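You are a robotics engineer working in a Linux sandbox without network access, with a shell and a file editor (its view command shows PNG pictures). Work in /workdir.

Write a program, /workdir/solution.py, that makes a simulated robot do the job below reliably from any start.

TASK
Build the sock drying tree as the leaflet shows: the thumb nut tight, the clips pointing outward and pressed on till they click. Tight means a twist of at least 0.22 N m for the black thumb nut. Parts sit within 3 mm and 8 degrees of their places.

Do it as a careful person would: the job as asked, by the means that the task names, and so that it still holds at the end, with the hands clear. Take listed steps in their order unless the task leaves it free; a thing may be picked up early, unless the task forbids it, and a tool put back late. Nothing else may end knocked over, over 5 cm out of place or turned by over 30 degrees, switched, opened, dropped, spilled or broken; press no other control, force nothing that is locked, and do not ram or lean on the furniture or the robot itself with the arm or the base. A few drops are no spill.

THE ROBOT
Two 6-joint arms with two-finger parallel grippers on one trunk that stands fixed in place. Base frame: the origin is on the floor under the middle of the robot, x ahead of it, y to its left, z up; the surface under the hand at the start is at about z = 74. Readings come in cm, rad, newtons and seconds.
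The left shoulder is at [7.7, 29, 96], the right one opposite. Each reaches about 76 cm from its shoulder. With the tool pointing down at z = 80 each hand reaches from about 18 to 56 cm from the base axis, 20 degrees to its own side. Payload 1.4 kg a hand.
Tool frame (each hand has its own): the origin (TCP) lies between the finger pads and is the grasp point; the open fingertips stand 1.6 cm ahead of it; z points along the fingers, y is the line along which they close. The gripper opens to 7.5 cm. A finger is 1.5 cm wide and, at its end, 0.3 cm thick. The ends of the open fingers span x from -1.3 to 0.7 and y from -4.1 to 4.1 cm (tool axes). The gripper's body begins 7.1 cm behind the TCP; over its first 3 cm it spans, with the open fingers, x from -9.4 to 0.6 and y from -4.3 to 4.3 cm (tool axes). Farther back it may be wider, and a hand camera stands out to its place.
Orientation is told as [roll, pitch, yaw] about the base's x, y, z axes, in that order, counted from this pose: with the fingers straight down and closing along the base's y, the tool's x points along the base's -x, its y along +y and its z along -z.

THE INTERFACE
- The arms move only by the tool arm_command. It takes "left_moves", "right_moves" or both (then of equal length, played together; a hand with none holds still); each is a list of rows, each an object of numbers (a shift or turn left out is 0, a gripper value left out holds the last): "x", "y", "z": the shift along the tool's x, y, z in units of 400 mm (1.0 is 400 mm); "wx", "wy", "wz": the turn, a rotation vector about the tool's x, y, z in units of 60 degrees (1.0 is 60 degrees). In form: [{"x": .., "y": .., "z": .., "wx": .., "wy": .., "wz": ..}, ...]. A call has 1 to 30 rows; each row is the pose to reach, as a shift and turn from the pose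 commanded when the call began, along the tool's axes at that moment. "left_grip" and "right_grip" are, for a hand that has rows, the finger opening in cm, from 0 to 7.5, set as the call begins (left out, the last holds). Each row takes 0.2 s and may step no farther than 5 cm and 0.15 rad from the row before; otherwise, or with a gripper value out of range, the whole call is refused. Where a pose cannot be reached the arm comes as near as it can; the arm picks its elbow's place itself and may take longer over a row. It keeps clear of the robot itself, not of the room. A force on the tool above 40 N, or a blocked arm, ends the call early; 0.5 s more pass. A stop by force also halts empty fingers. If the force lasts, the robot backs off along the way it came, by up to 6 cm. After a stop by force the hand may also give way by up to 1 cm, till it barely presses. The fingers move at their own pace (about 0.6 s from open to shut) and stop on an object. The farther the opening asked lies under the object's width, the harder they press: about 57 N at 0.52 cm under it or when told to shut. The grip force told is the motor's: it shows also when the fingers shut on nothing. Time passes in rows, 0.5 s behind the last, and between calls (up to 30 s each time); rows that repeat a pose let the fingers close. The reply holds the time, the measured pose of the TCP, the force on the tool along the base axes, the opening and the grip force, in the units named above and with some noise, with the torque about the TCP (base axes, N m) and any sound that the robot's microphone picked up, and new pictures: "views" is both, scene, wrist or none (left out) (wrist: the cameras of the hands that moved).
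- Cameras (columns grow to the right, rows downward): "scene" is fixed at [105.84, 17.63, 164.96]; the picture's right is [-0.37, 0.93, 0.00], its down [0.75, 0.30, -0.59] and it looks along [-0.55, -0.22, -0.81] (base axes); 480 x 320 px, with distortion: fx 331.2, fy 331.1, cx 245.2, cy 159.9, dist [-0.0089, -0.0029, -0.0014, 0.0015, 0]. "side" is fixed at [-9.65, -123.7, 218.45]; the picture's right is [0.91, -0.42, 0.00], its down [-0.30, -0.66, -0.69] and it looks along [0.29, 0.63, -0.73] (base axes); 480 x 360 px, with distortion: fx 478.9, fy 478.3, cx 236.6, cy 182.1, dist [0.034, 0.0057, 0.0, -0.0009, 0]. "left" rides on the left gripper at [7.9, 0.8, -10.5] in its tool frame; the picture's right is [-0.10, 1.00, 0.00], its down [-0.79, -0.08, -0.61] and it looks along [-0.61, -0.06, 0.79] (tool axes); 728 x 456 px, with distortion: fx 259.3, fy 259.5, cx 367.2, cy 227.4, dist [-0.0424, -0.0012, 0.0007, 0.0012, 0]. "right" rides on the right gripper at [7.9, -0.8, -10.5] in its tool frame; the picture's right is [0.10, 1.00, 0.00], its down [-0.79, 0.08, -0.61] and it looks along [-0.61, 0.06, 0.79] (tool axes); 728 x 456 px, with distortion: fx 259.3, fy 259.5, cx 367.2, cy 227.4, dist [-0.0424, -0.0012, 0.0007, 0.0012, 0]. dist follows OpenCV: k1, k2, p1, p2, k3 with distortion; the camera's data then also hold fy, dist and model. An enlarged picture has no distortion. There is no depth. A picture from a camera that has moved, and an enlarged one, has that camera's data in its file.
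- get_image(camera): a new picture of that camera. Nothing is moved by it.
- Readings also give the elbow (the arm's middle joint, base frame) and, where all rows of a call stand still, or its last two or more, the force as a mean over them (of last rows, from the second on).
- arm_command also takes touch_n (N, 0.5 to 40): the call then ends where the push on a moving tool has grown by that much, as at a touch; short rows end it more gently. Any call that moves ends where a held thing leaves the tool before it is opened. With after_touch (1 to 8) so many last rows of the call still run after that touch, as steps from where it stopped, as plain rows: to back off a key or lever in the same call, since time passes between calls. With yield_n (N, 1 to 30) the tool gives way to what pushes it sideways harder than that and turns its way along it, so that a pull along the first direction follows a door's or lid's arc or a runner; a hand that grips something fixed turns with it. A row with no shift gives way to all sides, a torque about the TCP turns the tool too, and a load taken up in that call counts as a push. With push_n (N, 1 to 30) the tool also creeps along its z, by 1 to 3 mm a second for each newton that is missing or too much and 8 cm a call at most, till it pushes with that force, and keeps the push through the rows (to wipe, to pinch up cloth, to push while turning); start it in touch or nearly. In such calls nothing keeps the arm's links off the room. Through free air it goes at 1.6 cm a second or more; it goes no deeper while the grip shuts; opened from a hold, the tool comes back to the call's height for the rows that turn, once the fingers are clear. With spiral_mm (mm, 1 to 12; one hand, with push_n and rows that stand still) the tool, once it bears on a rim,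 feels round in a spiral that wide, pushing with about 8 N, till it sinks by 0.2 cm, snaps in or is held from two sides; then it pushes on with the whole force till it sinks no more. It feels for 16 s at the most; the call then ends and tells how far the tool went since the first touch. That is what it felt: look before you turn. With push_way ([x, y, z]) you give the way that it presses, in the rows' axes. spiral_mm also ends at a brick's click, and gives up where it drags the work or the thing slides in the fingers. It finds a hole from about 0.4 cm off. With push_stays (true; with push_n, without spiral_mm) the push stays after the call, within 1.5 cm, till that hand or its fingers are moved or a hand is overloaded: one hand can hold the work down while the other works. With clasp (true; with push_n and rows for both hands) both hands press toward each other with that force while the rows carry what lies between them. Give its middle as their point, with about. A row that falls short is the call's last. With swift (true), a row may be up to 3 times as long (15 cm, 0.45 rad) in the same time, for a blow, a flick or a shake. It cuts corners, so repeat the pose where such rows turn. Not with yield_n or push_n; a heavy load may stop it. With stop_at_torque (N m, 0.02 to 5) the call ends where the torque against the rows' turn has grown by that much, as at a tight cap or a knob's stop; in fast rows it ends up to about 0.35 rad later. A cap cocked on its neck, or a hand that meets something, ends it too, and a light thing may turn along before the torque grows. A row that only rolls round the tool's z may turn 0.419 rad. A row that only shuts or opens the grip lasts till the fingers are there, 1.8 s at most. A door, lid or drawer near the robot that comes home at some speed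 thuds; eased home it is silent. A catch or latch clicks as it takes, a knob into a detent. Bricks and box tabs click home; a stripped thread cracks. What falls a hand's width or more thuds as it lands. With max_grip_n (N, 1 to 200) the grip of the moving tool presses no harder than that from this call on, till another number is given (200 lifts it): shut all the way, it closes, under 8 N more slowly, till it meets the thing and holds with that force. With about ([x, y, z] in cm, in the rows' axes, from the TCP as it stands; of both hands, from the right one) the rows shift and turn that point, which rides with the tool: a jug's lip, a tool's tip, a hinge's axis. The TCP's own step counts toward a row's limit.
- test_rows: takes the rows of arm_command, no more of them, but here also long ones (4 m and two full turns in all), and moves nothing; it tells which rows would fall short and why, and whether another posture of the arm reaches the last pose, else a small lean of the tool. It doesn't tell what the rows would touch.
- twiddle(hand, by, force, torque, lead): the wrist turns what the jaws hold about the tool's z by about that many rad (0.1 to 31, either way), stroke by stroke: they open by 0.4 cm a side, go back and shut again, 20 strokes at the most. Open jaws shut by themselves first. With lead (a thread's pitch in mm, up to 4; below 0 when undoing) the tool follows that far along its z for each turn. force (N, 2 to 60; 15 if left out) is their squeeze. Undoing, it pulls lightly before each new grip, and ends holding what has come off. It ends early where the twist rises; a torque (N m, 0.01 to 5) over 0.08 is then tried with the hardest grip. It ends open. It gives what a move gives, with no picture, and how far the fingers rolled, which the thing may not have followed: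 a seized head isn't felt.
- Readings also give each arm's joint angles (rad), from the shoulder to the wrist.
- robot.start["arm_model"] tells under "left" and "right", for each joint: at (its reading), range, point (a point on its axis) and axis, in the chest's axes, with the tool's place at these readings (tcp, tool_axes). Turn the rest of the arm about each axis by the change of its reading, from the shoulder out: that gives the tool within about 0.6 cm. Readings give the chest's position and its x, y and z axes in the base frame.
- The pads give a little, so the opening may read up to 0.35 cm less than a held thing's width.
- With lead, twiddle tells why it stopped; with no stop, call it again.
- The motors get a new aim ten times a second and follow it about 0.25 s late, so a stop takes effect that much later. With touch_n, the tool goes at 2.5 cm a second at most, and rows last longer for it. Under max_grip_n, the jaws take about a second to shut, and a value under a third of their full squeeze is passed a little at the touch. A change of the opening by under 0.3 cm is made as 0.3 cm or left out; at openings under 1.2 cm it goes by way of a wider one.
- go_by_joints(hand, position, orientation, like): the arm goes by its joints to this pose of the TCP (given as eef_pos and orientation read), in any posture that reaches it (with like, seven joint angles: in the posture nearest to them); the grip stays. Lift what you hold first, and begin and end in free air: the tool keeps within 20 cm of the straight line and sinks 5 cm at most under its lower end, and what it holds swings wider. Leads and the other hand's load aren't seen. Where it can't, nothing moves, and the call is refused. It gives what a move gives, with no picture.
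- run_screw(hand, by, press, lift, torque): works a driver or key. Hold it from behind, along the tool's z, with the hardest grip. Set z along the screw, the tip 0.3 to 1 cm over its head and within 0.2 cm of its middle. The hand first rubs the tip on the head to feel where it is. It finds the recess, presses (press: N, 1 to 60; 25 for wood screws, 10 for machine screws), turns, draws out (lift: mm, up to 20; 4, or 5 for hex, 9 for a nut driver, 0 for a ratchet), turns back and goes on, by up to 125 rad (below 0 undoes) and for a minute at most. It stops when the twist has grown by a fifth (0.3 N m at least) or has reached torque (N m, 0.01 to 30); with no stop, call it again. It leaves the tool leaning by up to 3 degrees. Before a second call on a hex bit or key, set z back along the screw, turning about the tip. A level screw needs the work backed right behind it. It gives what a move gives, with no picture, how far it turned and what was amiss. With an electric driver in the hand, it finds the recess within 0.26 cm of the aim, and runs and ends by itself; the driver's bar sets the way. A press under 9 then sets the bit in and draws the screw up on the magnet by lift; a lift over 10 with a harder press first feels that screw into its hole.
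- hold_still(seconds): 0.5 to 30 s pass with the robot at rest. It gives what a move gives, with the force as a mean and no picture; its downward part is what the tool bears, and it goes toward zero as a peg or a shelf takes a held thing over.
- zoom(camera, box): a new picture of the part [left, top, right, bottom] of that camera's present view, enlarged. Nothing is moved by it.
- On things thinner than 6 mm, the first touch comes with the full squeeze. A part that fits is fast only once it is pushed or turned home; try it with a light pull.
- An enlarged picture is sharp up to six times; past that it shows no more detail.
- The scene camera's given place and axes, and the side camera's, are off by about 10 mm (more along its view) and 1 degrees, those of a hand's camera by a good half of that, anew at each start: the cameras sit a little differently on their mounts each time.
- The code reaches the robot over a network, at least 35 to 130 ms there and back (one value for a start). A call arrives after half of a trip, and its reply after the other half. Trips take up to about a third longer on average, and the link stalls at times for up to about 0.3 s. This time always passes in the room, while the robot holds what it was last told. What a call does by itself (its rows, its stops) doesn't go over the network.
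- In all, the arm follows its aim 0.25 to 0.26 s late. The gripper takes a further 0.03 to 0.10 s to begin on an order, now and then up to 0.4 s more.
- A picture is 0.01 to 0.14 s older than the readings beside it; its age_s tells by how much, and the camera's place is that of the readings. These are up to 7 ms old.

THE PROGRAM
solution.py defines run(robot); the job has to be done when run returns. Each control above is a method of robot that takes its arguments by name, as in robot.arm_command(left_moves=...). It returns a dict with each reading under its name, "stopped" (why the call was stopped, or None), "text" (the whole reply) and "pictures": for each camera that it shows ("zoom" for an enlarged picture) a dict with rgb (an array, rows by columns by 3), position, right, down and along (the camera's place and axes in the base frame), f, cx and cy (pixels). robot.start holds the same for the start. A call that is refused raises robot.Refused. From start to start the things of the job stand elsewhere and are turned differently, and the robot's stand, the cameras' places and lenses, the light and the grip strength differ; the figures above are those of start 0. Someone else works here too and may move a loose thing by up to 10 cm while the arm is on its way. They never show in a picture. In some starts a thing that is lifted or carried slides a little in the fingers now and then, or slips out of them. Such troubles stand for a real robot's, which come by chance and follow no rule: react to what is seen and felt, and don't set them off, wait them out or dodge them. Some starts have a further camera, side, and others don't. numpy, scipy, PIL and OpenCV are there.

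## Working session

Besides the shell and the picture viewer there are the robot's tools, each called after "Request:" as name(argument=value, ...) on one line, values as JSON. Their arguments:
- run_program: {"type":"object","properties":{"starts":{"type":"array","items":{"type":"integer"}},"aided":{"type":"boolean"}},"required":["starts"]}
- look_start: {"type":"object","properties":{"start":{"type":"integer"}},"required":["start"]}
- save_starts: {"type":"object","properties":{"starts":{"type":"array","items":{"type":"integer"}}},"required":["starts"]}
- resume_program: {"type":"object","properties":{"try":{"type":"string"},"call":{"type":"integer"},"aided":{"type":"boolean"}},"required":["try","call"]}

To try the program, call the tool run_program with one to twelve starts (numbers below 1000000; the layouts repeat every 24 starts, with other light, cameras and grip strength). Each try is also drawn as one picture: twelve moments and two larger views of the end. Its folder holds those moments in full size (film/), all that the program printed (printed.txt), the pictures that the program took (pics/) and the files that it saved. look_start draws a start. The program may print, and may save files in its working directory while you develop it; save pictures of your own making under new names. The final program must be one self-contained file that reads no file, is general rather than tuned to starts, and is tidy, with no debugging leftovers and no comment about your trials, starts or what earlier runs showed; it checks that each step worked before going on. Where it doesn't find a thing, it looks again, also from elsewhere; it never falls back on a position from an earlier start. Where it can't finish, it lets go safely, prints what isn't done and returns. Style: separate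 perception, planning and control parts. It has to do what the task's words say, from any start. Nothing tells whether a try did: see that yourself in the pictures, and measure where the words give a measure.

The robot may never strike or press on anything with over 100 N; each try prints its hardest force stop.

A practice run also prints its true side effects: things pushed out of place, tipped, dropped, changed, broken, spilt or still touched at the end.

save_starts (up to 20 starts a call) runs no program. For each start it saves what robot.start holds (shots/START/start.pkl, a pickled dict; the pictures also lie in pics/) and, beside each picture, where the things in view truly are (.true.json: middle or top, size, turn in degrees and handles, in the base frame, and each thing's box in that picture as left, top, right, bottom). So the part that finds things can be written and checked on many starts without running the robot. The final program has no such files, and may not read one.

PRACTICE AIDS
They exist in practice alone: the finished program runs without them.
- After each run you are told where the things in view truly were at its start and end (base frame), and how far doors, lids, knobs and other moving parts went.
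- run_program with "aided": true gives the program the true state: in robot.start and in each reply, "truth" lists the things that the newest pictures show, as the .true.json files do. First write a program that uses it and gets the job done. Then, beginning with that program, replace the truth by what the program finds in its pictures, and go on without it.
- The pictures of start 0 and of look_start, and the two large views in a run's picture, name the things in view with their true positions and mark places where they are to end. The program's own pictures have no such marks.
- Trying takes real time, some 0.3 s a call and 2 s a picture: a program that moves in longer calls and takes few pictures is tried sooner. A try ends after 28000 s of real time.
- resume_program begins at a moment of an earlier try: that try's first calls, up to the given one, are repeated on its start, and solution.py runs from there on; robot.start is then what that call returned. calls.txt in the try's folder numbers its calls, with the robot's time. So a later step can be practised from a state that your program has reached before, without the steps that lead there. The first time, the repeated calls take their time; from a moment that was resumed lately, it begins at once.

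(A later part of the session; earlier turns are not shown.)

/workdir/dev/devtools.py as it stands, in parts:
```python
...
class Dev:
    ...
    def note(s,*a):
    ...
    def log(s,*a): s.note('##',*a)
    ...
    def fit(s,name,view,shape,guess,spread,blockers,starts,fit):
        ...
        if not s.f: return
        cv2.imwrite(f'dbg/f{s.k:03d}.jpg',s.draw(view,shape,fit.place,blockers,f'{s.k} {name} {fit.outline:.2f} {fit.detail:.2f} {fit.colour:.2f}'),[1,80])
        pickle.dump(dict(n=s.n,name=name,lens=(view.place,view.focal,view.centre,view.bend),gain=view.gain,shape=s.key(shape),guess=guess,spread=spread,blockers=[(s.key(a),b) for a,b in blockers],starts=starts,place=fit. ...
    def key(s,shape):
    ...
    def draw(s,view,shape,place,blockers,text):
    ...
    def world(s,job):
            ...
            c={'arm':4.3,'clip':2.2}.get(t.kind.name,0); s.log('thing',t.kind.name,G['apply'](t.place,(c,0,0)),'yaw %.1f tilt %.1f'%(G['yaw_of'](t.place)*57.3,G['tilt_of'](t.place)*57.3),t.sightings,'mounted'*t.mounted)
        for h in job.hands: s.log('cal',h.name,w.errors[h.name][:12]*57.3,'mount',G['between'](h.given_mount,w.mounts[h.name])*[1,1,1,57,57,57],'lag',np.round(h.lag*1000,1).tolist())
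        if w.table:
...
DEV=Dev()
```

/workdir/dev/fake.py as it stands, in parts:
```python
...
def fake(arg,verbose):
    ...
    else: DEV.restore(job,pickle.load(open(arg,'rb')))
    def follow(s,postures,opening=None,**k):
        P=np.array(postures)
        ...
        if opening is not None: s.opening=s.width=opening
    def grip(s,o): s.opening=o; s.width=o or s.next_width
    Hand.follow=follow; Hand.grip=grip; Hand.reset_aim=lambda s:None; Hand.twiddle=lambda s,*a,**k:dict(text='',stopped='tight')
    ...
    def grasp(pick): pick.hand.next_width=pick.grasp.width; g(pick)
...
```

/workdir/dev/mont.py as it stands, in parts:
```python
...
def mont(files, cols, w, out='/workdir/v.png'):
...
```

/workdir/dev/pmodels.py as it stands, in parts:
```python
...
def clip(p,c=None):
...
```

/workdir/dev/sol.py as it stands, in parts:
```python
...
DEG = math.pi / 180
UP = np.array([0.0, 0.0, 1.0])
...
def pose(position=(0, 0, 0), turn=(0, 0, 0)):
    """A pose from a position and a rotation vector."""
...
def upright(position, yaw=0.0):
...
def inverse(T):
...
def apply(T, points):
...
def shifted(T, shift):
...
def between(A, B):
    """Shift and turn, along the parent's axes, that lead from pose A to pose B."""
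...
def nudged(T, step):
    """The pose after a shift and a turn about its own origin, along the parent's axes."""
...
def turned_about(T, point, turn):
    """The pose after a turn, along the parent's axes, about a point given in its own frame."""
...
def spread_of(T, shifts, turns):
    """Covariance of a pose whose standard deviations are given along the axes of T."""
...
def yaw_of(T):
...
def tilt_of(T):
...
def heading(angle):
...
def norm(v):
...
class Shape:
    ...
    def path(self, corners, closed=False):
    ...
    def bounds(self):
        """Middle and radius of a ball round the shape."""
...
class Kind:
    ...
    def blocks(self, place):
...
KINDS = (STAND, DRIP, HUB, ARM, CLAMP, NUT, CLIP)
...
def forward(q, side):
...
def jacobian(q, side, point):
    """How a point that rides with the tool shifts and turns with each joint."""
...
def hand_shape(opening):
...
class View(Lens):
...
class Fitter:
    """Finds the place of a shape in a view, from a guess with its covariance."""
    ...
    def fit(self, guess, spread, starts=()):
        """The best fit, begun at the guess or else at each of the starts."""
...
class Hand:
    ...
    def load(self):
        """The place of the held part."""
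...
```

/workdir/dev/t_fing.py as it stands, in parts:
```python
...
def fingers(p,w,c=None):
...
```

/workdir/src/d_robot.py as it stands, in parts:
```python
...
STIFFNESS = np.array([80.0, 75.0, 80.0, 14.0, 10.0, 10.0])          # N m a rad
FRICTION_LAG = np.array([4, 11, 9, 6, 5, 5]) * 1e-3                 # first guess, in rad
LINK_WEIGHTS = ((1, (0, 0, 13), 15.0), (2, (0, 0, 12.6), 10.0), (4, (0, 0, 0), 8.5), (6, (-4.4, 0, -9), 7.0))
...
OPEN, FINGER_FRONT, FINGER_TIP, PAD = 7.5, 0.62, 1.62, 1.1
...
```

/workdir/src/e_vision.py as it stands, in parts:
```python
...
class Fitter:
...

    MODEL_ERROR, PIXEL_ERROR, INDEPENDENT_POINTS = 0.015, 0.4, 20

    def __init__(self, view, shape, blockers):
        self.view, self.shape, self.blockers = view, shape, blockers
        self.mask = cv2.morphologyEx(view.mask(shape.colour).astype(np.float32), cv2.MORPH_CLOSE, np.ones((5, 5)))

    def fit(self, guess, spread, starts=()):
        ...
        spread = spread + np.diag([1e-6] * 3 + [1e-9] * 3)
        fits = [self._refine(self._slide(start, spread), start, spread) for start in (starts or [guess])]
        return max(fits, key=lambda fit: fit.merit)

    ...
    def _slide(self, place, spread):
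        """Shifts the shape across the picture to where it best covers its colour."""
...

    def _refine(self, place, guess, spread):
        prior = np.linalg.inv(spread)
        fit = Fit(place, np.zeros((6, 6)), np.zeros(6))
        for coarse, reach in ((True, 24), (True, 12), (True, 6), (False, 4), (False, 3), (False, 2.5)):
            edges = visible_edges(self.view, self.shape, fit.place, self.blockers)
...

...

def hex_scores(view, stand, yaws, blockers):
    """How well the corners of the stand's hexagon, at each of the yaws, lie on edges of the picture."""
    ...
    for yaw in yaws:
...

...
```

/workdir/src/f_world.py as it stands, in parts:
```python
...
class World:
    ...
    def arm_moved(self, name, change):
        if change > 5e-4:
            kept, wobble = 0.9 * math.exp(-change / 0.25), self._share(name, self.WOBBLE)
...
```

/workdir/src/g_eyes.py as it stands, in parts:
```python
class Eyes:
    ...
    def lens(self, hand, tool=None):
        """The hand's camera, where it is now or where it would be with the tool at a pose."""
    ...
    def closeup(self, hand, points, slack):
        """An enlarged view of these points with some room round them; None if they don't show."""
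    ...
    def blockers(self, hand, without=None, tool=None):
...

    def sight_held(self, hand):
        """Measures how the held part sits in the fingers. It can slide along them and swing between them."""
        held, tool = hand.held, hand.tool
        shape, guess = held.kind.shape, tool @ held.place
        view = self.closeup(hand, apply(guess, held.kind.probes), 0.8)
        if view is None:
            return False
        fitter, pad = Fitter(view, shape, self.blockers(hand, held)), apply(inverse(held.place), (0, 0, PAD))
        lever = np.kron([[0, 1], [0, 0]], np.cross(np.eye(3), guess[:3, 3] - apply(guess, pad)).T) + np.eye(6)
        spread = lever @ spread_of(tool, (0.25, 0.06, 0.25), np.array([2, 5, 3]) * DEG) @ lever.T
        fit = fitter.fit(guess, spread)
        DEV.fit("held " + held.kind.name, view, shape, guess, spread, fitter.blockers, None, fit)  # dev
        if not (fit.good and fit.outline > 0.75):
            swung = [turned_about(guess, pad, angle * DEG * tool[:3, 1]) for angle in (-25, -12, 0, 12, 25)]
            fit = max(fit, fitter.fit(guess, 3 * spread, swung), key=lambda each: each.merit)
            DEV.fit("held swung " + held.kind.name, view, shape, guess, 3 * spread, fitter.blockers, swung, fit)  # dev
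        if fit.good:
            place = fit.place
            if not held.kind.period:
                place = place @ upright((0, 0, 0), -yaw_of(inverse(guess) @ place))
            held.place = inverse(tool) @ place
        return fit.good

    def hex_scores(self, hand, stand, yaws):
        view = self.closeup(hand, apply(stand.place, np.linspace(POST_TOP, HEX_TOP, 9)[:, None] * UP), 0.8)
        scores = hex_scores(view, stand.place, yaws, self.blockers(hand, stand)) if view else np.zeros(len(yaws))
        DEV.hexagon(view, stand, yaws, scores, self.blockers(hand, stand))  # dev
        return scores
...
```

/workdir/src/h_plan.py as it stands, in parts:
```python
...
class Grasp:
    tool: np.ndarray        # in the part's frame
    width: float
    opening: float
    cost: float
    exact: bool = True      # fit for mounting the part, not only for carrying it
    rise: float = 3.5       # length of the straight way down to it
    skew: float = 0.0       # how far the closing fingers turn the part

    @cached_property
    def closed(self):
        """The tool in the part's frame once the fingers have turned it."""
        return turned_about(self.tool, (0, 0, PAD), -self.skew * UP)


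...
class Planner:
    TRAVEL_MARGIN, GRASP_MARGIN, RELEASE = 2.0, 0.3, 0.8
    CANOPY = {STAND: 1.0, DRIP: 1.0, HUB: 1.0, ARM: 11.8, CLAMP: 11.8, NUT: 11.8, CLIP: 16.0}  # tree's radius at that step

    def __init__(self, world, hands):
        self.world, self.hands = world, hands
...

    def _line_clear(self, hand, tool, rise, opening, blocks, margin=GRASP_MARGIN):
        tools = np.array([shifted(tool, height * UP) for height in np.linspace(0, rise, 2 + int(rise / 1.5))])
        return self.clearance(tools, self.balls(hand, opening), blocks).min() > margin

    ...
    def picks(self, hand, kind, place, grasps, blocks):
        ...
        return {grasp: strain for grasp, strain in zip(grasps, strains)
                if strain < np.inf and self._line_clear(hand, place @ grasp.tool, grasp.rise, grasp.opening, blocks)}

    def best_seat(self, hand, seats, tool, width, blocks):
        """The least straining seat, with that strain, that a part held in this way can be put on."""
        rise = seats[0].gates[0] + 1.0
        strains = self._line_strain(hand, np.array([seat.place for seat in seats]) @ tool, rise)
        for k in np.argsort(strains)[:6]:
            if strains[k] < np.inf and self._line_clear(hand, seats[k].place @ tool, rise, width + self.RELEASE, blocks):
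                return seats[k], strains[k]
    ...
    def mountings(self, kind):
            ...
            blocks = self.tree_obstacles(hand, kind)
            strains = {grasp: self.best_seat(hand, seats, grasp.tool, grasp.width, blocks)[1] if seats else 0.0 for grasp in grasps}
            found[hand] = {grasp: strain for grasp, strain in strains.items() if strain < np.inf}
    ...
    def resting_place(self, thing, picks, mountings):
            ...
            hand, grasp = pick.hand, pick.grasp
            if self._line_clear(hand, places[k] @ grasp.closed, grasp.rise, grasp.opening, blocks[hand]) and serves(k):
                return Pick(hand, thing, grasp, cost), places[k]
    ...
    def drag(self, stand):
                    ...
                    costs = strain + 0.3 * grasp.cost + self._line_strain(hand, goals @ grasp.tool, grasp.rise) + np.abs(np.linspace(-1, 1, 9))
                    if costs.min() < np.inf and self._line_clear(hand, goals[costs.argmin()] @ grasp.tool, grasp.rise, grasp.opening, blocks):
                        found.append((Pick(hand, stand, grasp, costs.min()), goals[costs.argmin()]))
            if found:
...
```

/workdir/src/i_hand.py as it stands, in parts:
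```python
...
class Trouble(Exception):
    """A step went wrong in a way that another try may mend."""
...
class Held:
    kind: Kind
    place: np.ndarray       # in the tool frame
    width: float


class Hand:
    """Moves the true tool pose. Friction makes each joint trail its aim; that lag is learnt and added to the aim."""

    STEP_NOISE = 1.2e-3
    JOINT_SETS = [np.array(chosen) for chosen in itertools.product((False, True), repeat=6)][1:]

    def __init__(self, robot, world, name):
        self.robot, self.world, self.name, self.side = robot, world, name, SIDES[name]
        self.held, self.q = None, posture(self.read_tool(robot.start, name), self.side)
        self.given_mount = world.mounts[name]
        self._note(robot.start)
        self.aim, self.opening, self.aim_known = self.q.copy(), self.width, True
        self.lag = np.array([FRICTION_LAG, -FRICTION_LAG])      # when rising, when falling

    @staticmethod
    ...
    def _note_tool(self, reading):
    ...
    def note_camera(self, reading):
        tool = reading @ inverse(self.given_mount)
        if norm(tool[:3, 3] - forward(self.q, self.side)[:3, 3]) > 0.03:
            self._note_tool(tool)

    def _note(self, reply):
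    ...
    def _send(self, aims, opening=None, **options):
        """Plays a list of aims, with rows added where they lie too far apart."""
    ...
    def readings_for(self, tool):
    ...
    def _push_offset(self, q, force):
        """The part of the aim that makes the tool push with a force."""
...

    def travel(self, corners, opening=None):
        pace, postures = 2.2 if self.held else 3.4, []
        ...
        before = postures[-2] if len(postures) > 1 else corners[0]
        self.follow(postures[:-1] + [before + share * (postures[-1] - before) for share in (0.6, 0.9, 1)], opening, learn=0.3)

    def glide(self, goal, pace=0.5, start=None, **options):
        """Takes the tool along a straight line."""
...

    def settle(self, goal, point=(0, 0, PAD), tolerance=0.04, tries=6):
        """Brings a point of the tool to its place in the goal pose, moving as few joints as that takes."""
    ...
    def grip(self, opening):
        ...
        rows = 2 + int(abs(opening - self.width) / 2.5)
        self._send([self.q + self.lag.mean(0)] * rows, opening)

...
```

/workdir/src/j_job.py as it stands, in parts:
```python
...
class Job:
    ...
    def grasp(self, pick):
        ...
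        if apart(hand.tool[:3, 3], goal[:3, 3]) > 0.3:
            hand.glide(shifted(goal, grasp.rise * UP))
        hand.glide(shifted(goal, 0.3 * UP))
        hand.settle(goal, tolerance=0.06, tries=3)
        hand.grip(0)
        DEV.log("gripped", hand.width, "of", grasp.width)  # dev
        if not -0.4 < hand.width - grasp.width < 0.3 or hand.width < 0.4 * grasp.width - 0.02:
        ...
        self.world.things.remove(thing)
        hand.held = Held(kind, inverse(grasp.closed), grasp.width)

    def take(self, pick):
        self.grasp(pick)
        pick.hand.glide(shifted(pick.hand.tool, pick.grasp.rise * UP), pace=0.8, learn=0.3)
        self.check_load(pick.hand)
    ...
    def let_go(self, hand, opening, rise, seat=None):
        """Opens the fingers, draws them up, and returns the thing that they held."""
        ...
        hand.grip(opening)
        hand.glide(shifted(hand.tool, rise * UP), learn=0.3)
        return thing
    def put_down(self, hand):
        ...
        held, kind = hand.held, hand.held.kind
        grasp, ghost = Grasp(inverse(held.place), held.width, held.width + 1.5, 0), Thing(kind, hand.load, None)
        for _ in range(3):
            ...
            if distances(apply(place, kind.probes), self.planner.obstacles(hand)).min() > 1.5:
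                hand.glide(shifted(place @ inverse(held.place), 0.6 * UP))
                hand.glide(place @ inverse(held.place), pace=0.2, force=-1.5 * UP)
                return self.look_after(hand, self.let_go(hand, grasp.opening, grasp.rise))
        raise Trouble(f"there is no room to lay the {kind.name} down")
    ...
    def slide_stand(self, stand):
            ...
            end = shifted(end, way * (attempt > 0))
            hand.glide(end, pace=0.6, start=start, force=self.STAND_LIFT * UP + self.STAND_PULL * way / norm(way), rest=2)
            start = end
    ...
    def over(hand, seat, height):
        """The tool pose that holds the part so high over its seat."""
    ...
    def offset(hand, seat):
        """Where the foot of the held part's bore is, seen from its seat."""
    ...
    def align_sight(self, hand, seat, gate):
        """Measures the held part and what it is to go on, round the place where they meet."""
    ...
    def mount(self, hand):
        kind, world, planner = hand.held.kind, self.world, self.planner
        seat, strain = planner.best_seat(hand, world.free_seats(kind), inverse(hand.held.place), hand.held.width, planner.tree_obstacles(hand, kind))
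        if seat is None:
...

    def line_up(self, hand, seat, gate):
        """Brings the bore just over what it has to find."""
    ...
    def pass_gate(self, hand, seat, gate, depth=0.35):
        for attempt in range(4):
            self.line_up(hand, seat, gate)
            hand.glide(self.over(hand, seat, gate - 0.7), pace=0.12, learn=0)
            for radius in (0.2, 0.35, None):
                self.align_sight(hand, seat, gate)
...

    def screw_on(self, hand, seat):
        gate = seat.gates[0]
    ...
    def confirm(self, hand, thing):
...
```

```bash
cd /workdir; cat > /tmp/t.py <<'E'
import pickle,numpy as np,glob
np.set_printoptions(precision=1,suppress=True,linewidth=220)
for f in sorted(glob.glob('runs/01[23]*/dbg/moves.pkl')):
    M=pickle.load(open(f,'rb'))
    for name in ('left','right'):
        S=np.array([m[4] for m in M if m[1]==name]); E=np.array([m[6]-m[5] for m in M if m[1]==name])*1000
        up=[E[S[:,j]>0,j] for j in range(6)]; dn=[E[S[:,j]<0,j] for j in range(6)]
        print(f[5:15],name[0],'half',np.array([(u.mean()-d.mean())/2 for u,d in zip(up,dn)]),'mid',np.array([(u.mean()+d.mean())/2 for u,d in zip(up,dn)]),'sd',np.array([np.r_[u-u.mean(),d-d.mean()].std() for u,d in zip(up,dn)]))
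R=pickle.load(open('runs/014_start0/fric.pkl','rb'))
import sys; sys.path.insert(0,'dev'); from sol import *
base=pickle.load(open('runs/016_start0/fric.pkl','rb'))[0]; J=jacobian(base,1,apply(forward(base,1),(0,0,1)))[:3]
for t in ('d1','d2','d3','d4','step'):
    e=np.array([q-a[-1] for tt,a,q,f in R if tt==t]); print(t,(e@J.T).std(0)*10)
E
python3 /tmp/t.py; grep -h " move " runs/013_start6/dbg/log.txt | tail -48 | sed 's/.*want/want/' | cut -c1-130
```

```text
012_start0 l half [2.8 8.6 7.6 2.7 4.  4.6] mid [ 0.3  0.1 -1.8  1.1  0.7 -0.5] sd [1.4 2.1 3.6 2.4 3.  3. ]
012_start0 r half [1.5 5.9 3.8 6.4 3.5 5.8] mid [-1.2 -0.9 -1.   0.9 -0.3 -0.5] sd [2.  2.1 4.7 2.4 2.9 2.1]
012_start6 l half [3.7 5.4 5.2 1.3 5.6 5.2] mid [-0.4  0.4 -1.2  0.6 -0.2  0.5] sd [1.9 3.5 5.6 3.5 3.  3.2]
012_start6 r half [2.  7.4 5.4 4.1 4.3 6.8] mid [-1.1 -1.3  0.7 -2.4  0.3 -2.6] sd [1.3 2.5 2.9 3.6 1.3 3.8]
013_start0 l half [3.4 9.6 7.8 2.6 5.3 5. ] mid [ 0.7 -0.3 -1.9 -0.4 -0.5  0.8] sd [2.2 1.6 3.2 2.3 3.3 3.9]
013_start0 r half [2.9 8.2 7.3 3.  4.6 4.7] mid [ 0.5  0.5 -3.3  1.2 -0.9 -0.7] sd [1.5 2.8 2.8 3.3 2.1 2.6]
013_start6 l half [4.  5.9 6.2 2.9 5.  5.7] mid [ 0.6  1.2 -4.7  2.5 -0.3  1.8] sd [1.9 3.5 5.  4.9 3.4 2.2]
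013_start6 r half [2.3 7.6 4.5 4.4 4.6 7.3] mid [-1.1 -1.1  0.4 -2.3 -0.1 -0.2] sd [1.1 2.9 3.7 3.7 1.8 2.9]
d1 [0.35 0.61 0.74]
d2 [0.51 0.41 0.73]
d3 [0.52 0.33 0.8 ]
d4 [0.67 0.41 0.88]
step [1.41 1.21 3.97]
want [ 12.05 -13.74  -1.4   10.23  15.02   8.65] miss [ 2.1  3.7 -1.4  0.8 -2.1  2.7] F [ 1.2  0.4 -1.3] w 5.3
want [ -3.07  56.48  33.21 -92.01   0.81  -3.07] miss [ 0.2 -2.7 -1.3  2.5  2.5  2.2] F [-0.8 -0.1  1.5] w 5.3
want [ 0.   13.31  0.   -7.03 -9.83 -2.4 ] miss [ 0.8 -3.4  1.9 -4.1  0.8  0.3] F [-0.3 -0.2  1.6] w 5.3
want [ 0.    4.22  0.    0.   -4.36  0.  ] miss [ 1.1 -1.9  0.7 -1.9 -1.5 -0.8] F [-0.1 -1.1  0.9] w 5.3
want [ 0.    0.    0.    3.2  -2.01  0.  ] miss [ 2.2 -0.5 -0.1  6.7  1.8  0.2] F [ 1.5  1.1 -0.2] w 5.3
want [  0.   -64.97 -33.89  98.52   0.12   0.  ] miss [-0.5  8.9 -3.2 -4.4  0.1 -0.5] F [ 0.4  0.5 -1.1] w 3.16
want far miss [-1.  -8.3  4.2 -3.8 -4.8  3.1] F [0.2 0.4 0.4] w 3.16
want far miss [ 0.5  4.2 -1.6  3.8 -0.2 -1.6] F [-0.6  1.1  0.8] w 3.16
want [ -0.53  19.28   6.46 -32.25   0.22   1.64] miss [  3.9 -10.    0.6  15.7  -0.8   5.8] F [-0.1 -0.3  7.8] w 3.16
want far miss [ 0.3  2.5 -4.1 -0.2 -1.3 -1.8] F [ 0.7  0.6 -0.8] w 4.64
want far miss [-0.9  9.1 -4.4 -1.   0.7 -2.2] F [-0.8 -2.   0.5] w 2.96
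want [ 8.26 -2.55  9.18 -4.76  8.84  5.51] miss [-2.8 -0.9 -0.3 -2.   3.3  2.3] F [ 2.1  0.2 -0.9] w 2.96
want far miss [ 2.9 -3.1  2.9  1.9  1.4 -0.4] F [-0.5 -0.2  1.1] w 2.96
want [  0.    10.3    0.   -13.2  -11.94   3.24] miss [-1.2 -1.9 -0.6  1.9 -0.   2.9] F [-0.1  0.7  0.5] w 2.96
want far miss [-1.4 -0.2  3.1 -3.3 -0.2 -1.4] F [-0.5  0.2 -1.7] w 1.25
want far miss [  5.3  -8.7   0.7  -2.4 -12.6   7. ] F [ 1.1 -0.4 -0.1] w 1.25
want far miss [-5.8  6.8 -4.2  1.6  3.1 -9.8] F [-0.3  0.2  1. ] w 1.25
want [  5.8   12.59   8.95 -25.88  -3.17   9.81] miss [-0.6  8.2  1.4 -4.1 -6.1 -0.5] F [ 0.4 -0.1  0.6] w 1.25
want far miss [ 1.6  2.9  3.1 -3.5  0.8 -0.4] F [-1.   0.  -0.6] w 2.77
want far miss [ 2.9  2.7 -7.7  4.9 -1.3 -0.6] F [ 2.2 -0.7  0.1] w 2.77
want far miss [-1.3 -3.6 -8.3  3.6  0.9 -2.4] F [-0.6  0.6  0.2] w 3.0
want [ -3.46  45.92  56.6  -98.31  -5.24  -0.25] miss [ 0.4 -8.4  7.  -1.7  0.3  1.2] F [ 0.  -0.3  0.9] w 3.0
want [ 0.   11.27  0.   -7.47  3.72  0.  ] miss [ 2.6  2.1 -2.3  8.9 -2.9  1.5] F [-0.8  0.8  0.9] w 3.0
want [ 0.    0.    0.   -7.34 -3.44  0.  ] miss [-0.5 -1.7 -1.7 -1.4 -1.6 -1.3] F [ 2.7 -2.7 -0.5] w 3.0
want [0.   0.   0.   5.33 4.36 0.  ] miss [ 3.  -0.   4.5 -7.5  0.   0.7] F [-2.   0.9  0.5] w 3.0
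want [  0.   -46.97 -50.91  97.19  -0.01   0.  ] miss [-0.1 13.4 -2.4  7.4  0.7 -0.7] F [ 2.4 -1.3 -1.9] w 1.21
want far miss [ -0.9  10.7 -14.1   8.1   1.    1.6] F [ 2.2 -0.1 -0.2] w 1.21
want [-21.86  51.35  39.2  -91.35  54.72 -15.15] miss [ 0.5  1.2 -0.6  2.   1.5 -0.8] F [ 0.2 -0.8  0. ] w 1.21
want [ -0.48  11.45   5.07 -19.06  -1.48   0.76] miss [ 2.4 -1.2  6.1 -2.6 -1.4  3.2] F [-0.1 -0.2  1.4] w 1.21
want far miss [ 0.7  4.5  3.2 -1.6 -0.4  1.5] F [-0.2 -0.4 -1. ] w 2.69
want far miss [ 3.2 -7.3 -2.6  5.8  2.4  0.7] F [-1.3 -0.7 -1.2] w 2.69
want far miss [-0.5  1.6 -3.9  6.8  3.4  3.6] F [-2.1 -0.2  0.7] w 3.04
want far miss [-0.7 -4.   3.5 -3.9 -4.1  3.4] F [ 0.3 -0.1  1. ] w 3.04
want [ 0.   10.4   0.   -6.59  1.95 -3.98] miss [-0.9 -0.3 -0.7  4.5 -1.  -2.7] F [-0.6 -0.4  0.2] w 3.04
want [ 0.    0.    0.   -3.24  2.18  2.2 ] miss [-0.6 -1.7  1.7 -3.7 -0.5 -2. ] F [-1.2  0.9  0.1] w 3.04
want far miss [-0.7  3.1  1.2  1.9 -1.  -0.6] F [-0.2 -1.2 -0.9] w 1.25
want far miss [ 0.2 -4.  10.1 -8.1  0.9  2.7] F [-5.2  0.   0.5] w 1.25
want [-20.62  49.36   5.53 -41.85  54.98 -28.  ] miss [ 4.6  0.9 -0.8  3.3 -6.4  6.4] F [-3.7  0.9  0.2] w 1.25
want [ -4.63   7.89   7.77 -19.11   6.42  -6.36] miss [ 2.7  1.6 10.  -1.5  3.6  0.8] F [-1.4  0.   4.2] w 1.25
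want [  0.   -45.48 -52.14  97.32   0.15   0.  ] miss [-0.1  7.3 -0.6  0.9  0.8 -1.5] F [-2.3  0.2 -1.3] w 2.73
want far miss [ -0.2   1.4 -10.3   8.4   0.5  -6.4] F [ 3.4  2.2 -1.1] w 3.04
want [ 6.74 -7.57  8.22 -9.76  2.18  9.83] miss [ 0.3 -1.8  8.  -8.4 -1.   2.4] F [ 3.9  2.2 -0.3] w 3.04
want [ -1.    45.15  38.47 -80.45   0.2   -2.79] miss [-2.6 -1.6 -3.4 -1.  -1.2 -4.3] F [-4.5 -2.7  0.3] w 3.04
want [ 0.   10.24  0.    0.    3.91  3.66] miss [ 1.4 -5.3  0.6 -0.4  1.9  2. ] F [-0.1 -0.3  1.1] w 3.04
want [ 0.    5.39  0.    0.   -7.32  0.  ] miss [ 0.4  6.8 -4.5  5.   3.5 -1.9] F [-3.7 -2.7  0.8] w 3.04
want [ 0.   -4.79  0.    0.   -5.62  0.  ] miss [ 1.2  3.   0.5  4.7 -0.9  0.8] F [-1.6 -0.8 -0.3] w 3.04
want [  0.   -48.14 -48.27  96.21   0.16   0.  ] miss [  1.   -6.7  18.7 -12.6  -1.8  -0.9] F [ 2.4  0.7 -0.6] w 1.29
want [-0.   -0.01  0.02 -0.35  0.16  0.  ] miss [-0.4  0.1  5.2  3.2  0.4 -1.2] F [-4.  -3.2  0.2] w 1.29
```

```bash
cd /workdir; cat > dev/refit.py <<'E'
import sys,pickle,json,glob; sys.path.insert(0,'/workdir/dev')
from sol import *
K={k.name:k for k in KINDS}
def sh(k): return K[k].shape if k in K else hand_shape(round(k,2))
def load(run,k):
    d=pickle.load(open(f'{run}/dbg/f{k:03d}.pkl','rb')); f=glob.glob(f'{run}/pics/{d["n"]:03d}_*.png')[0]
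    place,focal,centre,bend=d['lens']
    d['view']=View(dict(rgb=cv2.imread(f)[:,:,::-1],f=focal[0],fy=focal[1],cx=centre[0],cy=centre[1],dist=bend),place,d['gain'])
    if 'blockers' in d: d['blockers']=[(sh(a),b) for a,b in d['blockers']]
    if 'shape' in d: d['shape']=sh(d['shape'])
    return d
E
cat > /tmp/t.py <<'E'
import sys; sys.path.insert(0,'/workdir/dev')
from refit import *
import re
for run in ('runs/013_start0','runs/013_start6'):
  ks=[int(m.group(1)) for m in re.finditer(r'fit (\d+) ',open(run+'/dbg/log.txt').read().split('## time')[1])]
  for k in ks:
    d=load(run,k); v=d['view']; F=Fitter(v,d['shape'],d['blockers']); g=d['guess']
    c=apply(g,d['shape'].bounds[0]); ray=(c-v.eye)/norm(c-v.eye); out=[]
    for tilt in (0.05,5):
        f=F.fit(g,spread_of(np.eye(4),(.5,.5,.5),np.array([tilt,tilt,3])*DEG)); C=np.linalg.inv(f.information+np.linalg.inv(spread_of(np.eye(4),(.5,.5,.5),np.array([tilt,tilt,3])*DEG)))
        out.append('ray %.2f +-%.2f mm tilt %.1f'%((apply(f.place,d['shape'].bounds[0])-c)@ray*10,10*np.sqrt(ray@C[:3,:3]@ray),tilt_of(f.place)/DEG))
    print(k,d['name'],'dist %.1f'%norm(c-v.eye),'used %.2f'%((apply(d['place'],d['shape'].bounds[0])-c)@ray*10),out)
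E
python3 /tmp/t.py; cd runs/013_start0/dbg; python3 /workdir/dev/mont.py 2 728 f085.jpg f086.jpg f079.jpg f080.jpg
```

```text
79 clip dist 17.0 used 0.27 ['ray 1.02 +-0.42 mm tilt 0.0', 'ray 0.80 +-1.01 mm tilt 2.0']
80 held clip dist 14.0 used 0.30 ['ray 21.26 +-0.98 mm tilt 0.5', 'ray 4.91 +-0.73 mm tilt 24.3']
82 held clip dist 14.0 used 0.08 ['ray 2.25 +-0.39 mm tilt 0.3', 'ray 3.65 +-1.19 mm tilt 2.4']Traceback (most recent call last):
  File "/tmp/t.py", line 7, in <module>
    d=load(run,k); v=d['view']; F=Fitter(v,d['shape'],d['blockers']); g=d['guess']
  File "/workdir/dev/refit.py", line 6, in load
    d=pickle.load(open(f'{run}/dbg/f{k:03d}.pkl','rb')); f=glob.glob(f'{run}/pics/{d["n"]:03d}_*.png')[0]
                                                           ~~~~~~~~~~~~~~~~~~~~~~~~~~~~~~~~~~~~~~~~~~~^^^
IndexError: list index out of range
```

View /workdir/v.png

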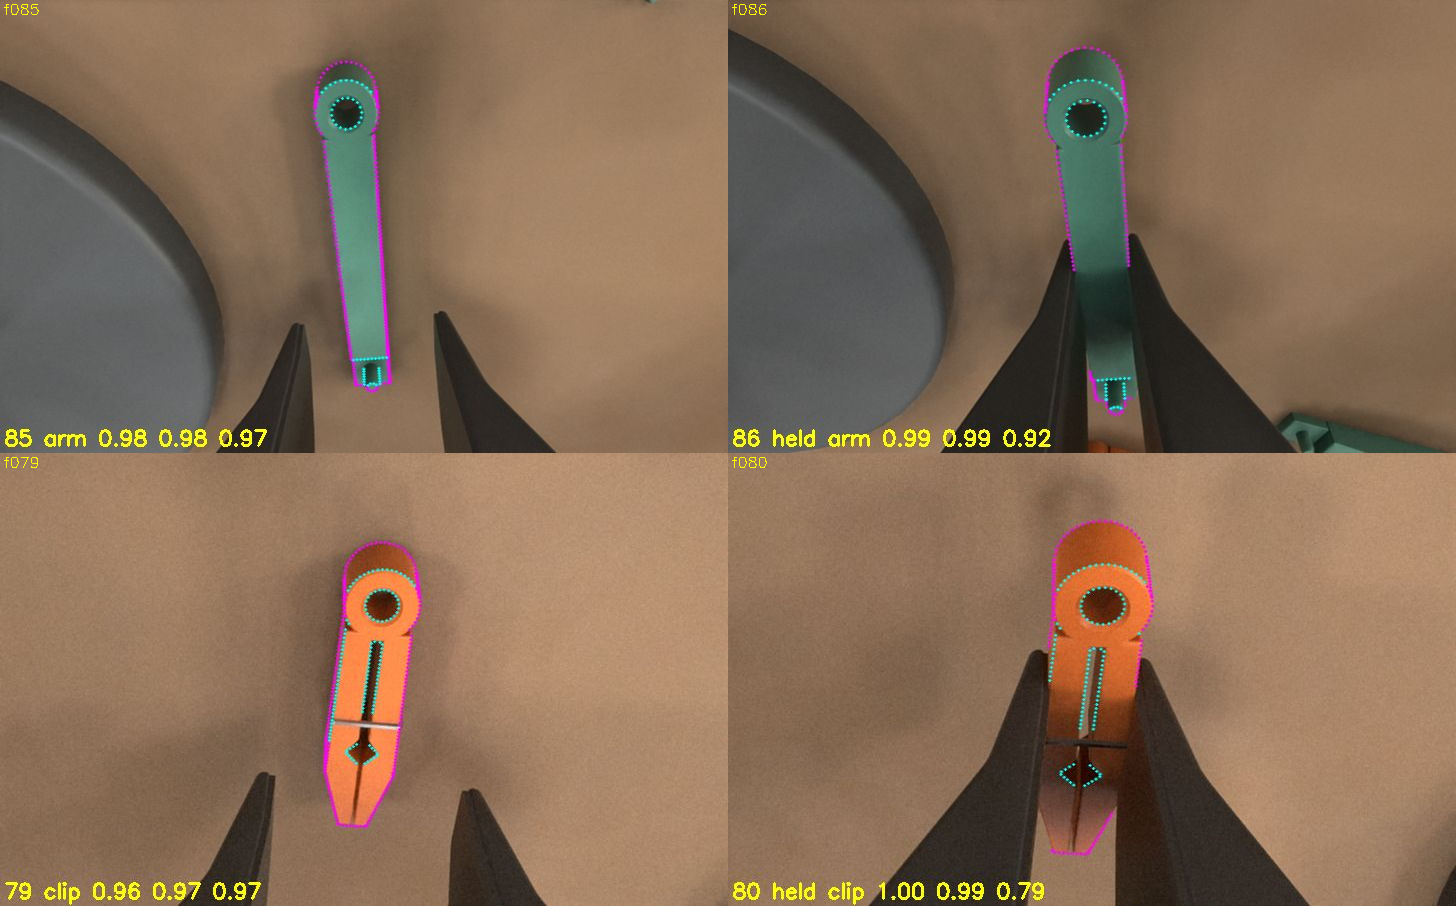

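```bash
cd /workdir; df -h /workdir | tail -1; cat > dev/ed.py <<'E'
import os; os.chdir('/workdir')
def sub(p,a,b,n=1):
    s=open(p).read(); assert a in s,(p,a); open(p,'w').write(s.replace(a,b) if n==0 else s.replace(a,b,n))
def cut(p,a,b,new):
    s=open(p).read(); i=s.index(a); j=s.index(b,i+1) if b else len(s); open(p,'w').write(s[:i]+new+s[j:])
E
python3 - <<'E'
import sys; sys.path.insert(0,'/workdir/dev')
from ed import *
sub('src/d_robot.py','FRICTION_LAG = np.array([4, 11, 9, 6, 5, 5]) * 1e-3                 # first guess, in rad','FRICTION_LAG = np.array([3, 8, 6.5, 3.5, 4.5, 5.5]) * 1e-3          # how far a moving joint trails its aim')
H='src/i_hand.py'
cut(H,'class Hand:','    def __init__','''class Hand:
    """Moves the true tool pose.

    The joints are soft and stick: each trails its aim by its friction and by a bias that is learnt. For fine
    moves the aim is shaken, less and less, which leaves the joints in the middle of their friction's range.
    """

    SHAKE = np.array([10, 27, -22, 15, -12, 12]) * 1e-3

''')
sub(H,'''        self.lag = np.array([FRICTION_LAG, -FRICTION_LAG])      # when rising, when falling
''','''        self.bias = np.zeros(6)
''')
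cut(H,'    def follow(','    def travel','''    def follow(self, postures, opening=None, force=None, learn=0.25, shake=None):
        """Takes the readings through the postures, pushing with a force if one is given."""
        aims, passed, sense = [], self.q, np.zeros(6)
        for k, q in enumerate(postures):
            moving = np.abs(q - passed) > 2e-3
            sense, passed = np.where(moving, np.sign(q - passed), sense), np.where(moving, q, passed)
            aim = q + self.bias + (sense * FRICTION_LAG if shake is None else (-1) ** k * shake[k] * self.SHAKE)
            aims.append(aim if force is None else aim + self._push_offset(q, force))
        self._send(aims, opening)
        DEV.follow(self, postures[-1], shake)  # dev
        if force is None and self.aim_known:
            self.bias += learn * np.clip(postures[-1] - self.q, -0.01, 0.01)

''')
sub(H,', opening, learn=0.3)',', opening)')
cut(H,'    def settle(','    def grip(','''    def ease(self, goal, start=None, rows=28, **options):
        """A short and exact straight move."""
        start = self.tool if start is None else start
        step, shares = between(start, goal), np.linspace(0, 1, rows)
        postures = [self.readings_for(nudged(start, step * min(1, share / 0.65))) for share in shares]
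        self.follow(postures, shake=np.r_[np.linspace(1, 0.12, rows - 1), 0], **options)

    def settle(self, goal, point, tolerance, tries):
        """Brings a point of the tool to its place in the goal pose."""
        for _ in range(tries):
            self.ease(goal, learn=0.6)
            miss = apply(goal, point) - apply(self.tool, point)
            DEV.note("settle", miss * 10, between(self.tool, goal)[3:] / DEG)  # dev
            if norm(miss * (1, 1, 0.5)) < tolerance:
                break

''')
sub(H,'self._send([self.q + self.lag.mean(0)] * rows, opening)','self._send([self.q + self.bias] * rows, opening)')
sub(H,'''    place: np.ndarray       # in the tool frame
    width: float
''','''    width: float
    expected: np.ndarray    # its place in the tool frame, as it was taken
    place: np.ndarray       # and as last seen
''')
sub(H,'''        tool = reading @ inverse(self.given_mount)
        if norm(tool[:3, 3] - forward(self.q, self.side)[:3, 3]) > 0.03:
            self._note_tool(tool)
''','''        self._note_tool(reading @ inverse(self.given_mount))
''')
sub('src/f_world.py','if change > 5e-4:','if change > 3e-3:')
V='src/e_vision.py'
sub(V,'''        fits = [self._refine(self._slide(start, spread), start, spread) for start in (starts or [guess])]
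''','''        fits = [self._refine(self._slide(start, spread), start, spread, self.COARSE + self.FINE) for start in (starts or [guess])]
        fits.append(self._refine(guess, guess, spread, ((False, 8),) + self.FINE))
''')
sub(V,'''    def _refine(self, place, guess, spread):''','''    def _refine(self, place, guess, spread, stages):''')
sub(V,'in ((True, 24), (True, 12), (True, 6), (False, 4), (False, 3), (False, 2.5)):','in stages:')
sub(V,'''0.015, 0.4, 20
''','''0.015, 0.4, 20
    COARSE = ((True, 24), (True, 12), (True, 6))        # stages: by the colour's mask or not, reach in pixels
    FINE = ((False, 4), (False, 3), (False, 2.5))
''')
G='src/g_eyes.py'
cut(G,'    def sight_held','    def hex_scores','''    def sight_held(self, hand):
        """Measures how the held part sits in the fingers. It can slide along them and swing between them."""
        held, tool = hand.held, hand.tool
        shape, guess = held.kind.shape, tool @ held.expected
        view = self.closeup(hand, apply(guess, held.kind.probes), 0.8)
        if view is None:
            return False
        fitter, pad = Fitter(view, shape, self.blockers(hand, held)), apply(inverse(held.expected), (0, 0, PAD))
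        lever = np.kron([[0, 1], [0, 0]], np.cross(np.eye(3), guess[:3, 3] - apply(guess, pad)).T) + np.eye(6)
        spread = lever @ spread_of(tool, (0.1, 0.06, 0.06), np.array([1, 1, 1.5]) * DEG) @ lever.T
        fit = fitter.fit(guess, spread)
        DEV.fit("held " + held.kind.name, view, shape, guess, spread, fitter.blockers, None, fit)  # dev
        slid = False
        if not (fit.good and fit.outline > 0.85):
            swung = [turned_about(guess, pad, angle * DEG * tool[:3, 1]) for angle in (-25, -12, 0, 12, 25)]
            spread = lever @ spread_of(tool, (0.4, 0.08, 0.4), np.array([2, 8, 3]) * DEG) @ lever.T
            wider = fitter.fit(guess, spread, swung)
            DEV.fit("held swung " + held.kind.name, view, shape, guess, spread, fitter.blockers, swung, wider)  # dev
            if wider.good and wider.merit > fit.merit + 0.1:
                fit, slid = wider, True
        if fit.good:
            turn = 0 if held.kind.period else -yaw_of(inverse(guess) @ fit.place)
            held.place = inverse(tool) @ fit.place @ upright((0, 0, 0), turn)
            held.expected = held.place if slid else held.expected
        return fit.good

''')
P='src/h_plan.py'
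sub(P,'''    skew: float = 0.0       # how far the closing fingers turn the part
''','''    skew: float = 0.0       # how far the closing fingers turn the part
    margin: float = 0.3     # room that the hand needs

    @classmethod
    def of(cls, held):
        return cls(inverse(held.place), held.width, held.width + 1.5, 0, margin=-0.15)
''')
sub(P,"TRAVEL_MARGIN, GRASP_MARGIN, RELEASE = 2.0, 0.3, 0.8","TRAVEL_MARGIN, RELEASE = 2.0, 0.8")
sub(P,"blocks, margin=GRASP_MARGIN):","blocks, margin):")
sub(P,"self._line_clear(hand, place @ grasp.tool, grasp.rise, grasp.opening, blocks)}","self._line_clear(hand, place @ grasp.tool, grasp.rise, grasp.opening, blocks, grasp.margin)}")
sub(P,"def best_seat(self, hand, seats, tool, width, blocks):","def best_seat(self, hand, seats, grasp, blocks):")
sub(P,"for seat in seats]) @ tool, rise)","for seat in seats]) @ grasp.tool, rise)")
sub(P,"seats[k].place @ tool, rise, width + self.RELEASE, blocks)","seats[k].place @ grasp.tool, rise, grasp.width + self.RELEASE, blocks, grasp.margin)")
sub(P,"self.best_seat(hand, seats, grasp.tool, grasp.width, blocks)","self.best_seat(hand, seats, grasp, blocks)")
sub(P,"grasp.rise, grasp.opening, blocks[hand]) and serves","grasp.rise, grasp.opening, blocks[hand], grasp.margin) and serves")
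sub(P,"@ grasp.tool, grasp.rise, grasp.opening, blocks):\n                        found.append","@ grasp.tool, grasp.rise, grasp.opening, blocks, 0):\n                        found.append")
J='src/j_job.py'
sub(J,"grasp, ghost = Grasp(inverse(held.place), held.width, held.width + 1.5, 0), Thing","grasp, ghost = Grasp.of(held), Thing")
sub(J,"inverse(hand.held.place), hand.held.width, planner.tree_obstacles","Grasp.of(hand.held), planner.tree_obstacles")
sub(J,'''        hand.glide(shifted(goal, 0.3 * UP))
        hand.settle(goal, tolerance=0.06, tries=3)
        hand.grip(0)
''','''        hand.glide(shifted(goal, 0.8 * UP))
        hand.settle(goal, (0, 0, PAD), 0.12, 2)
        miss = apply(inverse(goal), hand.tool[:3, 3]) * (1, 0, 1)
        hand.grip(0)
''')
sub(J,"hand.held = Held(kind, inverse(grasp.closed), grasp.width)","place = shifted(inverse(grasp.closed), -miss)\n        hand.held = Held(kind, grasp.width, place, place)")
sub(J,", pace=0.8, learn=0.3)",", pace=0.8)")
sub(J,"rise * UP), learn=0.3)","rise * UP))")
sub(J,'''                hand.glide(shifted(place @ inverse(held.place), 0.6 * UP))
                hand.glide(place @ inverse(held.place), pace=0.2, force=-1.5 * UP)
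''','''                hand.glide(shifted(place @ inverse(held.place), 0.8 * UP))
                hand.ease(place @ inverse(held.place), rows=16, force=-1.0 * UP)
''')
sub(J," + self.STAND_PULL * way / norm(way), rest=2)"," + self.STAND_PULL * way / norm(way))")
cut(J,'    def line_up','    def screw_on','''    def line_up(self, hand, seat, gate, aside=0.0):
        """Brings the bore just over what it has to find, and returns the tool pose that it aimed for."""
        hand.glide(self.over(hand, seat, gate + 0.8), pace=0.4)
        hand.settle(shifted(self.over(hand, seat, gate + 0.5), aside), hand.held.place[:3, 3], 0.1, 2)
        self.align_sight(hand, seat, gate)
        return shifted(self.over(hand, seat, gate + 0.5), aside)

    def pass_gate(self, hand, seat, gate):
        aside = np.zeros(3)
        for attempt in range(8):
            start = self.line_up(hand, seat, gate, aside)
            hand.ease(shifted(start, -1.4 * UP), start, learn=0)
            self.align_sight(hand, seat, gate)
            excess = self.offset(hand, seat)[2] - gate
            if excess < -0.45:
                return
            ray = hand.load[:3, 3] - self.eyes.lens(hand).eye
            aside = ray * (1, 1, 0) * np.clip(excess, -0.25, 0.25) / ray[2] + 0.1 * (attempt > 1) * heading(2.4 * attempt)
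            DEV.log("stuck", excess, aside)  # dev
        raise Trouble(f"the {hand.held.kind.name} doesn't go on")

    def slide_on(self, hand, seat):
        kind = hand.held.kind
        for gate in seat.gates:
            self.pass_gate(hand, seat, gate)
        if self.offset(hand, seat)[2] > 1.5:
            hand.glide(self.over(hand, seat, 0.8), pace=0.3, learn=0)
        for force in (1.5, 3.0, 5.0):
            hand.ease(self.over(hand, seat, 0), force=-force * UP)
            self.align_sight(hand, seat, 0)
            if self.offset(hand, seat)[2] < 0.25:
                return self.confirm(hand, self.let_go(hand, hand.held.width + self.planner.RELEASE, 3.5, seat))
        raise Trouble(f"the {kind.name} doesn't go all the way down")

''')
sub(J,'''        self.line_up(hand, seat, gate)
        hand.glide(self.over(hand, seat, gate - 0.3), pace=0.12, force=-2.0 * UP)
''','''        start = self.line_up(hand, seat, gate)
        hand.ease(shifted(start, -1.2 * UP), start, learn=0)
''')
sub(J,'''        self.line_up(hand, seat, gate)
        hand.glide(self.over(hand, seat, gate - 0.3), pace=0.12, force=-1.5 * UP)
''','''        start = self.line_up(hand, seat, gate)
        hand.ease(shifted(start, -1.2 * UP), start, learn=0)
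''')
D='dev/devtools.py'
cut(D,'    def follow','    def fit','''    def follow(s,h,goal,shake):
        s.note('move' if shake is None else 'ease',h.name[0],h.tool[:3,3],'miss',np.round((h.q-goal)*1000,1),'F',h.force,'w',h.width)
    def raw(s,view): return cv2.imencode('.jpg',np.round(view.rgb/view.gain*255).astype(np.uint8),[1,96,cv2.IMWRITE_JPEG_SAMPLING_FACTOR,cv2.IMWRITE_JPEG_SAMPLING_FACTOR_444])[1]
''')
sub(D,"gain=view.gain,","gain=view.gain,raw=s.raw(view),",0)
sub(D,"'lag',np.round(h.lag*1000,1).tolist()","'bias',h.bias*1000")
sub(D,"        cv2.imwrite(f'dbg/f{s.k:03d}.jpg',s.draw(view,shape,fit.place,blockers,f'{s.k} {name} {fit.outline:.2f} {fit.detail:.2f} {fit.colour:.2f}'),[1,80])\n","")
sub('dev/refit.py',"""; f=glob.glob(f'{run}/pics/{d["n"]:03d}_*.png')[0]""","")
sub('dev/refit.py',"cv2.imread(f)[:,:,::-1]","cv2.imdecode(d['raw'],1)")
E
cat >> dev/refit.py <<'E'
if __name__=='__main__':
    from mont import mont
    run=glob.glob('/workdir/runs/'+sys.argv[1]+'*')[0]; ims=[]
    for k in map(int,sys.argv[4:]):
        d=load(run,k)
        ims.append(DEV.draw(d['view'],d['shape'],d['place'],d['blockers'],f"{k} {d['name']}") if 'shape' in d else cv2.imread(f'{run}/dbg/f{k:03d}.jpg'))
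    mont(ims,int(sys.argv[2]),int(sys.argv[3]))
E
./build.py; dev/fake.py 0
```

```text
/dev/vda        252G  2.3G   79G   3% /
0 mounted 17 picks 26 staged ['clip', 'arm', 'arm', 'clip', 'clip', 'arm', 'arm', 'clip', 'clip'] maxcost 7.6 cpu 15 []
```

Request:
run_program(starts=[0,6])

```text
start 0: the program ran to its end; ended at 548 s after 345 calls; force stops 0; side effects: none; picture: runs/017_start0/film.png
truly, at the start (base frame, cm): drying tree stand middle [45.0, -7.0, 83.1], turned -90.0 degrees; drip collar middle [51.2, -53.8, 75.5], turned -176.0 degrees; yellow hub middle [39.9, 33.2, 76.1], turned -117.0 degrees; green arm middle [30.8, -4.1, 74.7], turned 66.0 degrees; green arm middle [41.1, 4.9, 74.7], turned 12.0 degrees; green arm middle [52.6, 18.7, 74.7], turned -106.0 degrees; green arm middle [67.5, 37.4, 74.7], turned -11.0 degrees; green arm middle [30.8, 13.9, 74.7], turned -54.0 degrees; green arm middle [63.2, 15.4, 74.7], turned 98.0 degrees; blue clamp collar middle [59.6, 29.8, 75.2], turned 164.0 degrees; orange sock clip middle [34.7, -23.9, 74.6], turned -8.0 degrees; orange sock clip middle [54.8, 8.5, 74.6], turned 67.0 degrees; orange sock clip middle [49.5, -24.5, 74.6], turned 10.0 degrees; orange sock clip middle [56.0, -18.6, 74.6], turned -17.0 degrees; orange sock clip middle [62.3, -43.8, 74.6], turned -9.0 degrees; orange sock clip middle [63.1, -15.4, 74.6], turned 75.0 degrees
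truly, at the end (base frame, cm): drying tree stand middle [35.9, -3.7, 83.1], turned -96.0 degrees; drip collar middle [35.9, -3.7, 77.3], turned -81.0 degrees; yellow hub middle [35.9, -3.6, 88.1], turned -156.0 degrees; green arm middle [29.8, -27.4, 74.7], turned 19.0 degrees; green arm middle [42.7, 20.4, 74.7], turned 19.0 degrees; green arm middle [52.6, 18.7, 74.7], turned -106.0 degrees; green arm middle [67.5, 37.4, 74.7], turned -11.0 degrees; green arm middle [30.8, 13.9, 74.7], turned -54.0 degrees; green arm middle [63.2, 15.4, 74.7], turned 98.0 degrees; blue clamp collar middle [59.6, 29.8, 75.2], turned 164.0 degrees; orange sock clip middle [35.3, -33.6, 74.6], turned -21.0 degrees; orange sock clip middle [54.6, 38.2, 74.6], turned 19.0 degrees; orange sock clip middle [49.5, -24.5, 74.6], turned 10.0 degrees; orange sock clip middle [50.2, -40.0, 74.6], turned -21.0 degrees; orange sock clip middle [62.3, -43.8, 74.6], turned -9.0 degrees; orange sock clip middle [59.6, -22.0, 74.6], turned -1.0 degrees
Trying again: the drip collar can't be mounted as it is held.

start 6: the program ran to its end; ended at 531 s after 324 calls; force stops 0; side effects: none; picture: runs/017_start6/film.png
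truly, at the start (base frame, cm): drying tree stand middle [33.9, 10.4, 83.1], turned -87.0 degrees; drip collar middle [41.7, -35.1, 75.5], turned -108.0 degrees; yellow hub middle [28.9, 43.7, 76.1], turned 65.0 degrees; green arm middle [46.3, 45.7, 74.7], turned 2.0 degrees; green arm middle [22.8, 26.5, 74.7], turned -111.0 degrees; green arm middle [34.6, 31.8, 74.7], turned -178.0 degrees; green arm middle [44.5, 39.4, 74.7], turned -20.0 degrees; green arm middle [60.9, 35.5, 74.7], turned 88.0 degrees; green arm middle [54.7, 18.6, 74.7], turned 102.0 degrees; blue clamp collar middle [55.0, 30.9, 75.2], turned -90.0 degrees; orange sock clip middle [39.3, -19.1, 74.6], turned -96.0 degrees; orange sock clip middle [64.8, -24.8, 74.6], turned 16.0 degrees; orange sock clip middle [30.4, -17.4, 74.6], turned -33.0 degrees; orange sock clip middle [55.4, -23.2, 74.6], turned -141.0 degrees; orange sock clip middle [49.9, -3.0, 74.6], turned -120.0 degrees; orange sock clip middle [49.9, 8.6, 74.6], turned -163.0 degrees
truly, at the end (base frame, cm): drying tree stand middle [35.4, -1.7, 83.1], turned -89.0 degrees; drip collar middle [35.4, -1.7, 77.3], turned -33.0 degrees; yellow hub middle [35.4, -1.7, 88.1], turned -20.0 degrees; green arm middle [46.3, 45.7, 74.7], turned 2.0 degrees; green arm middle [22.8, 26.5, 74.7], turned -111.0 degrees; green arm middle [34.6, 31.8, 74.7], turned -178.0 degrees; green arm middle [44.5, 39.4, 74.7], turned -20.0 degrees; green arm middle [60.9, 35.5, 74.7], turned 88.0 degrees; green arm middle [54.7, 18.6, 74.7], turned 102.0 degrees; blue clamp collar middle [55.0, 30.9, 75.2], turned -90.0 degrees; orange sock clip middle [53.5, -35.6, 74.6], turned -99.0 degrees; orange sock clip middle [64.8, -24.8, 74.6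], turned 16.0 degrees; orange sock clip middle [26.5, -32.8, 74.6], turned -39.0 degrees; orange sock clip middle [55.4, -23.2, 74.6], turned -141.0 degrees; orange sock clip middle [50.7, -44.3, 74.6], turned -176.0 degrees; orange sock clip middle [46.5, 27.5, 74.6], turned 141.0 degrees
Trying again: the clip is not where it was seen.
Trying again: the drip collar can't be mounted as it is held.
```

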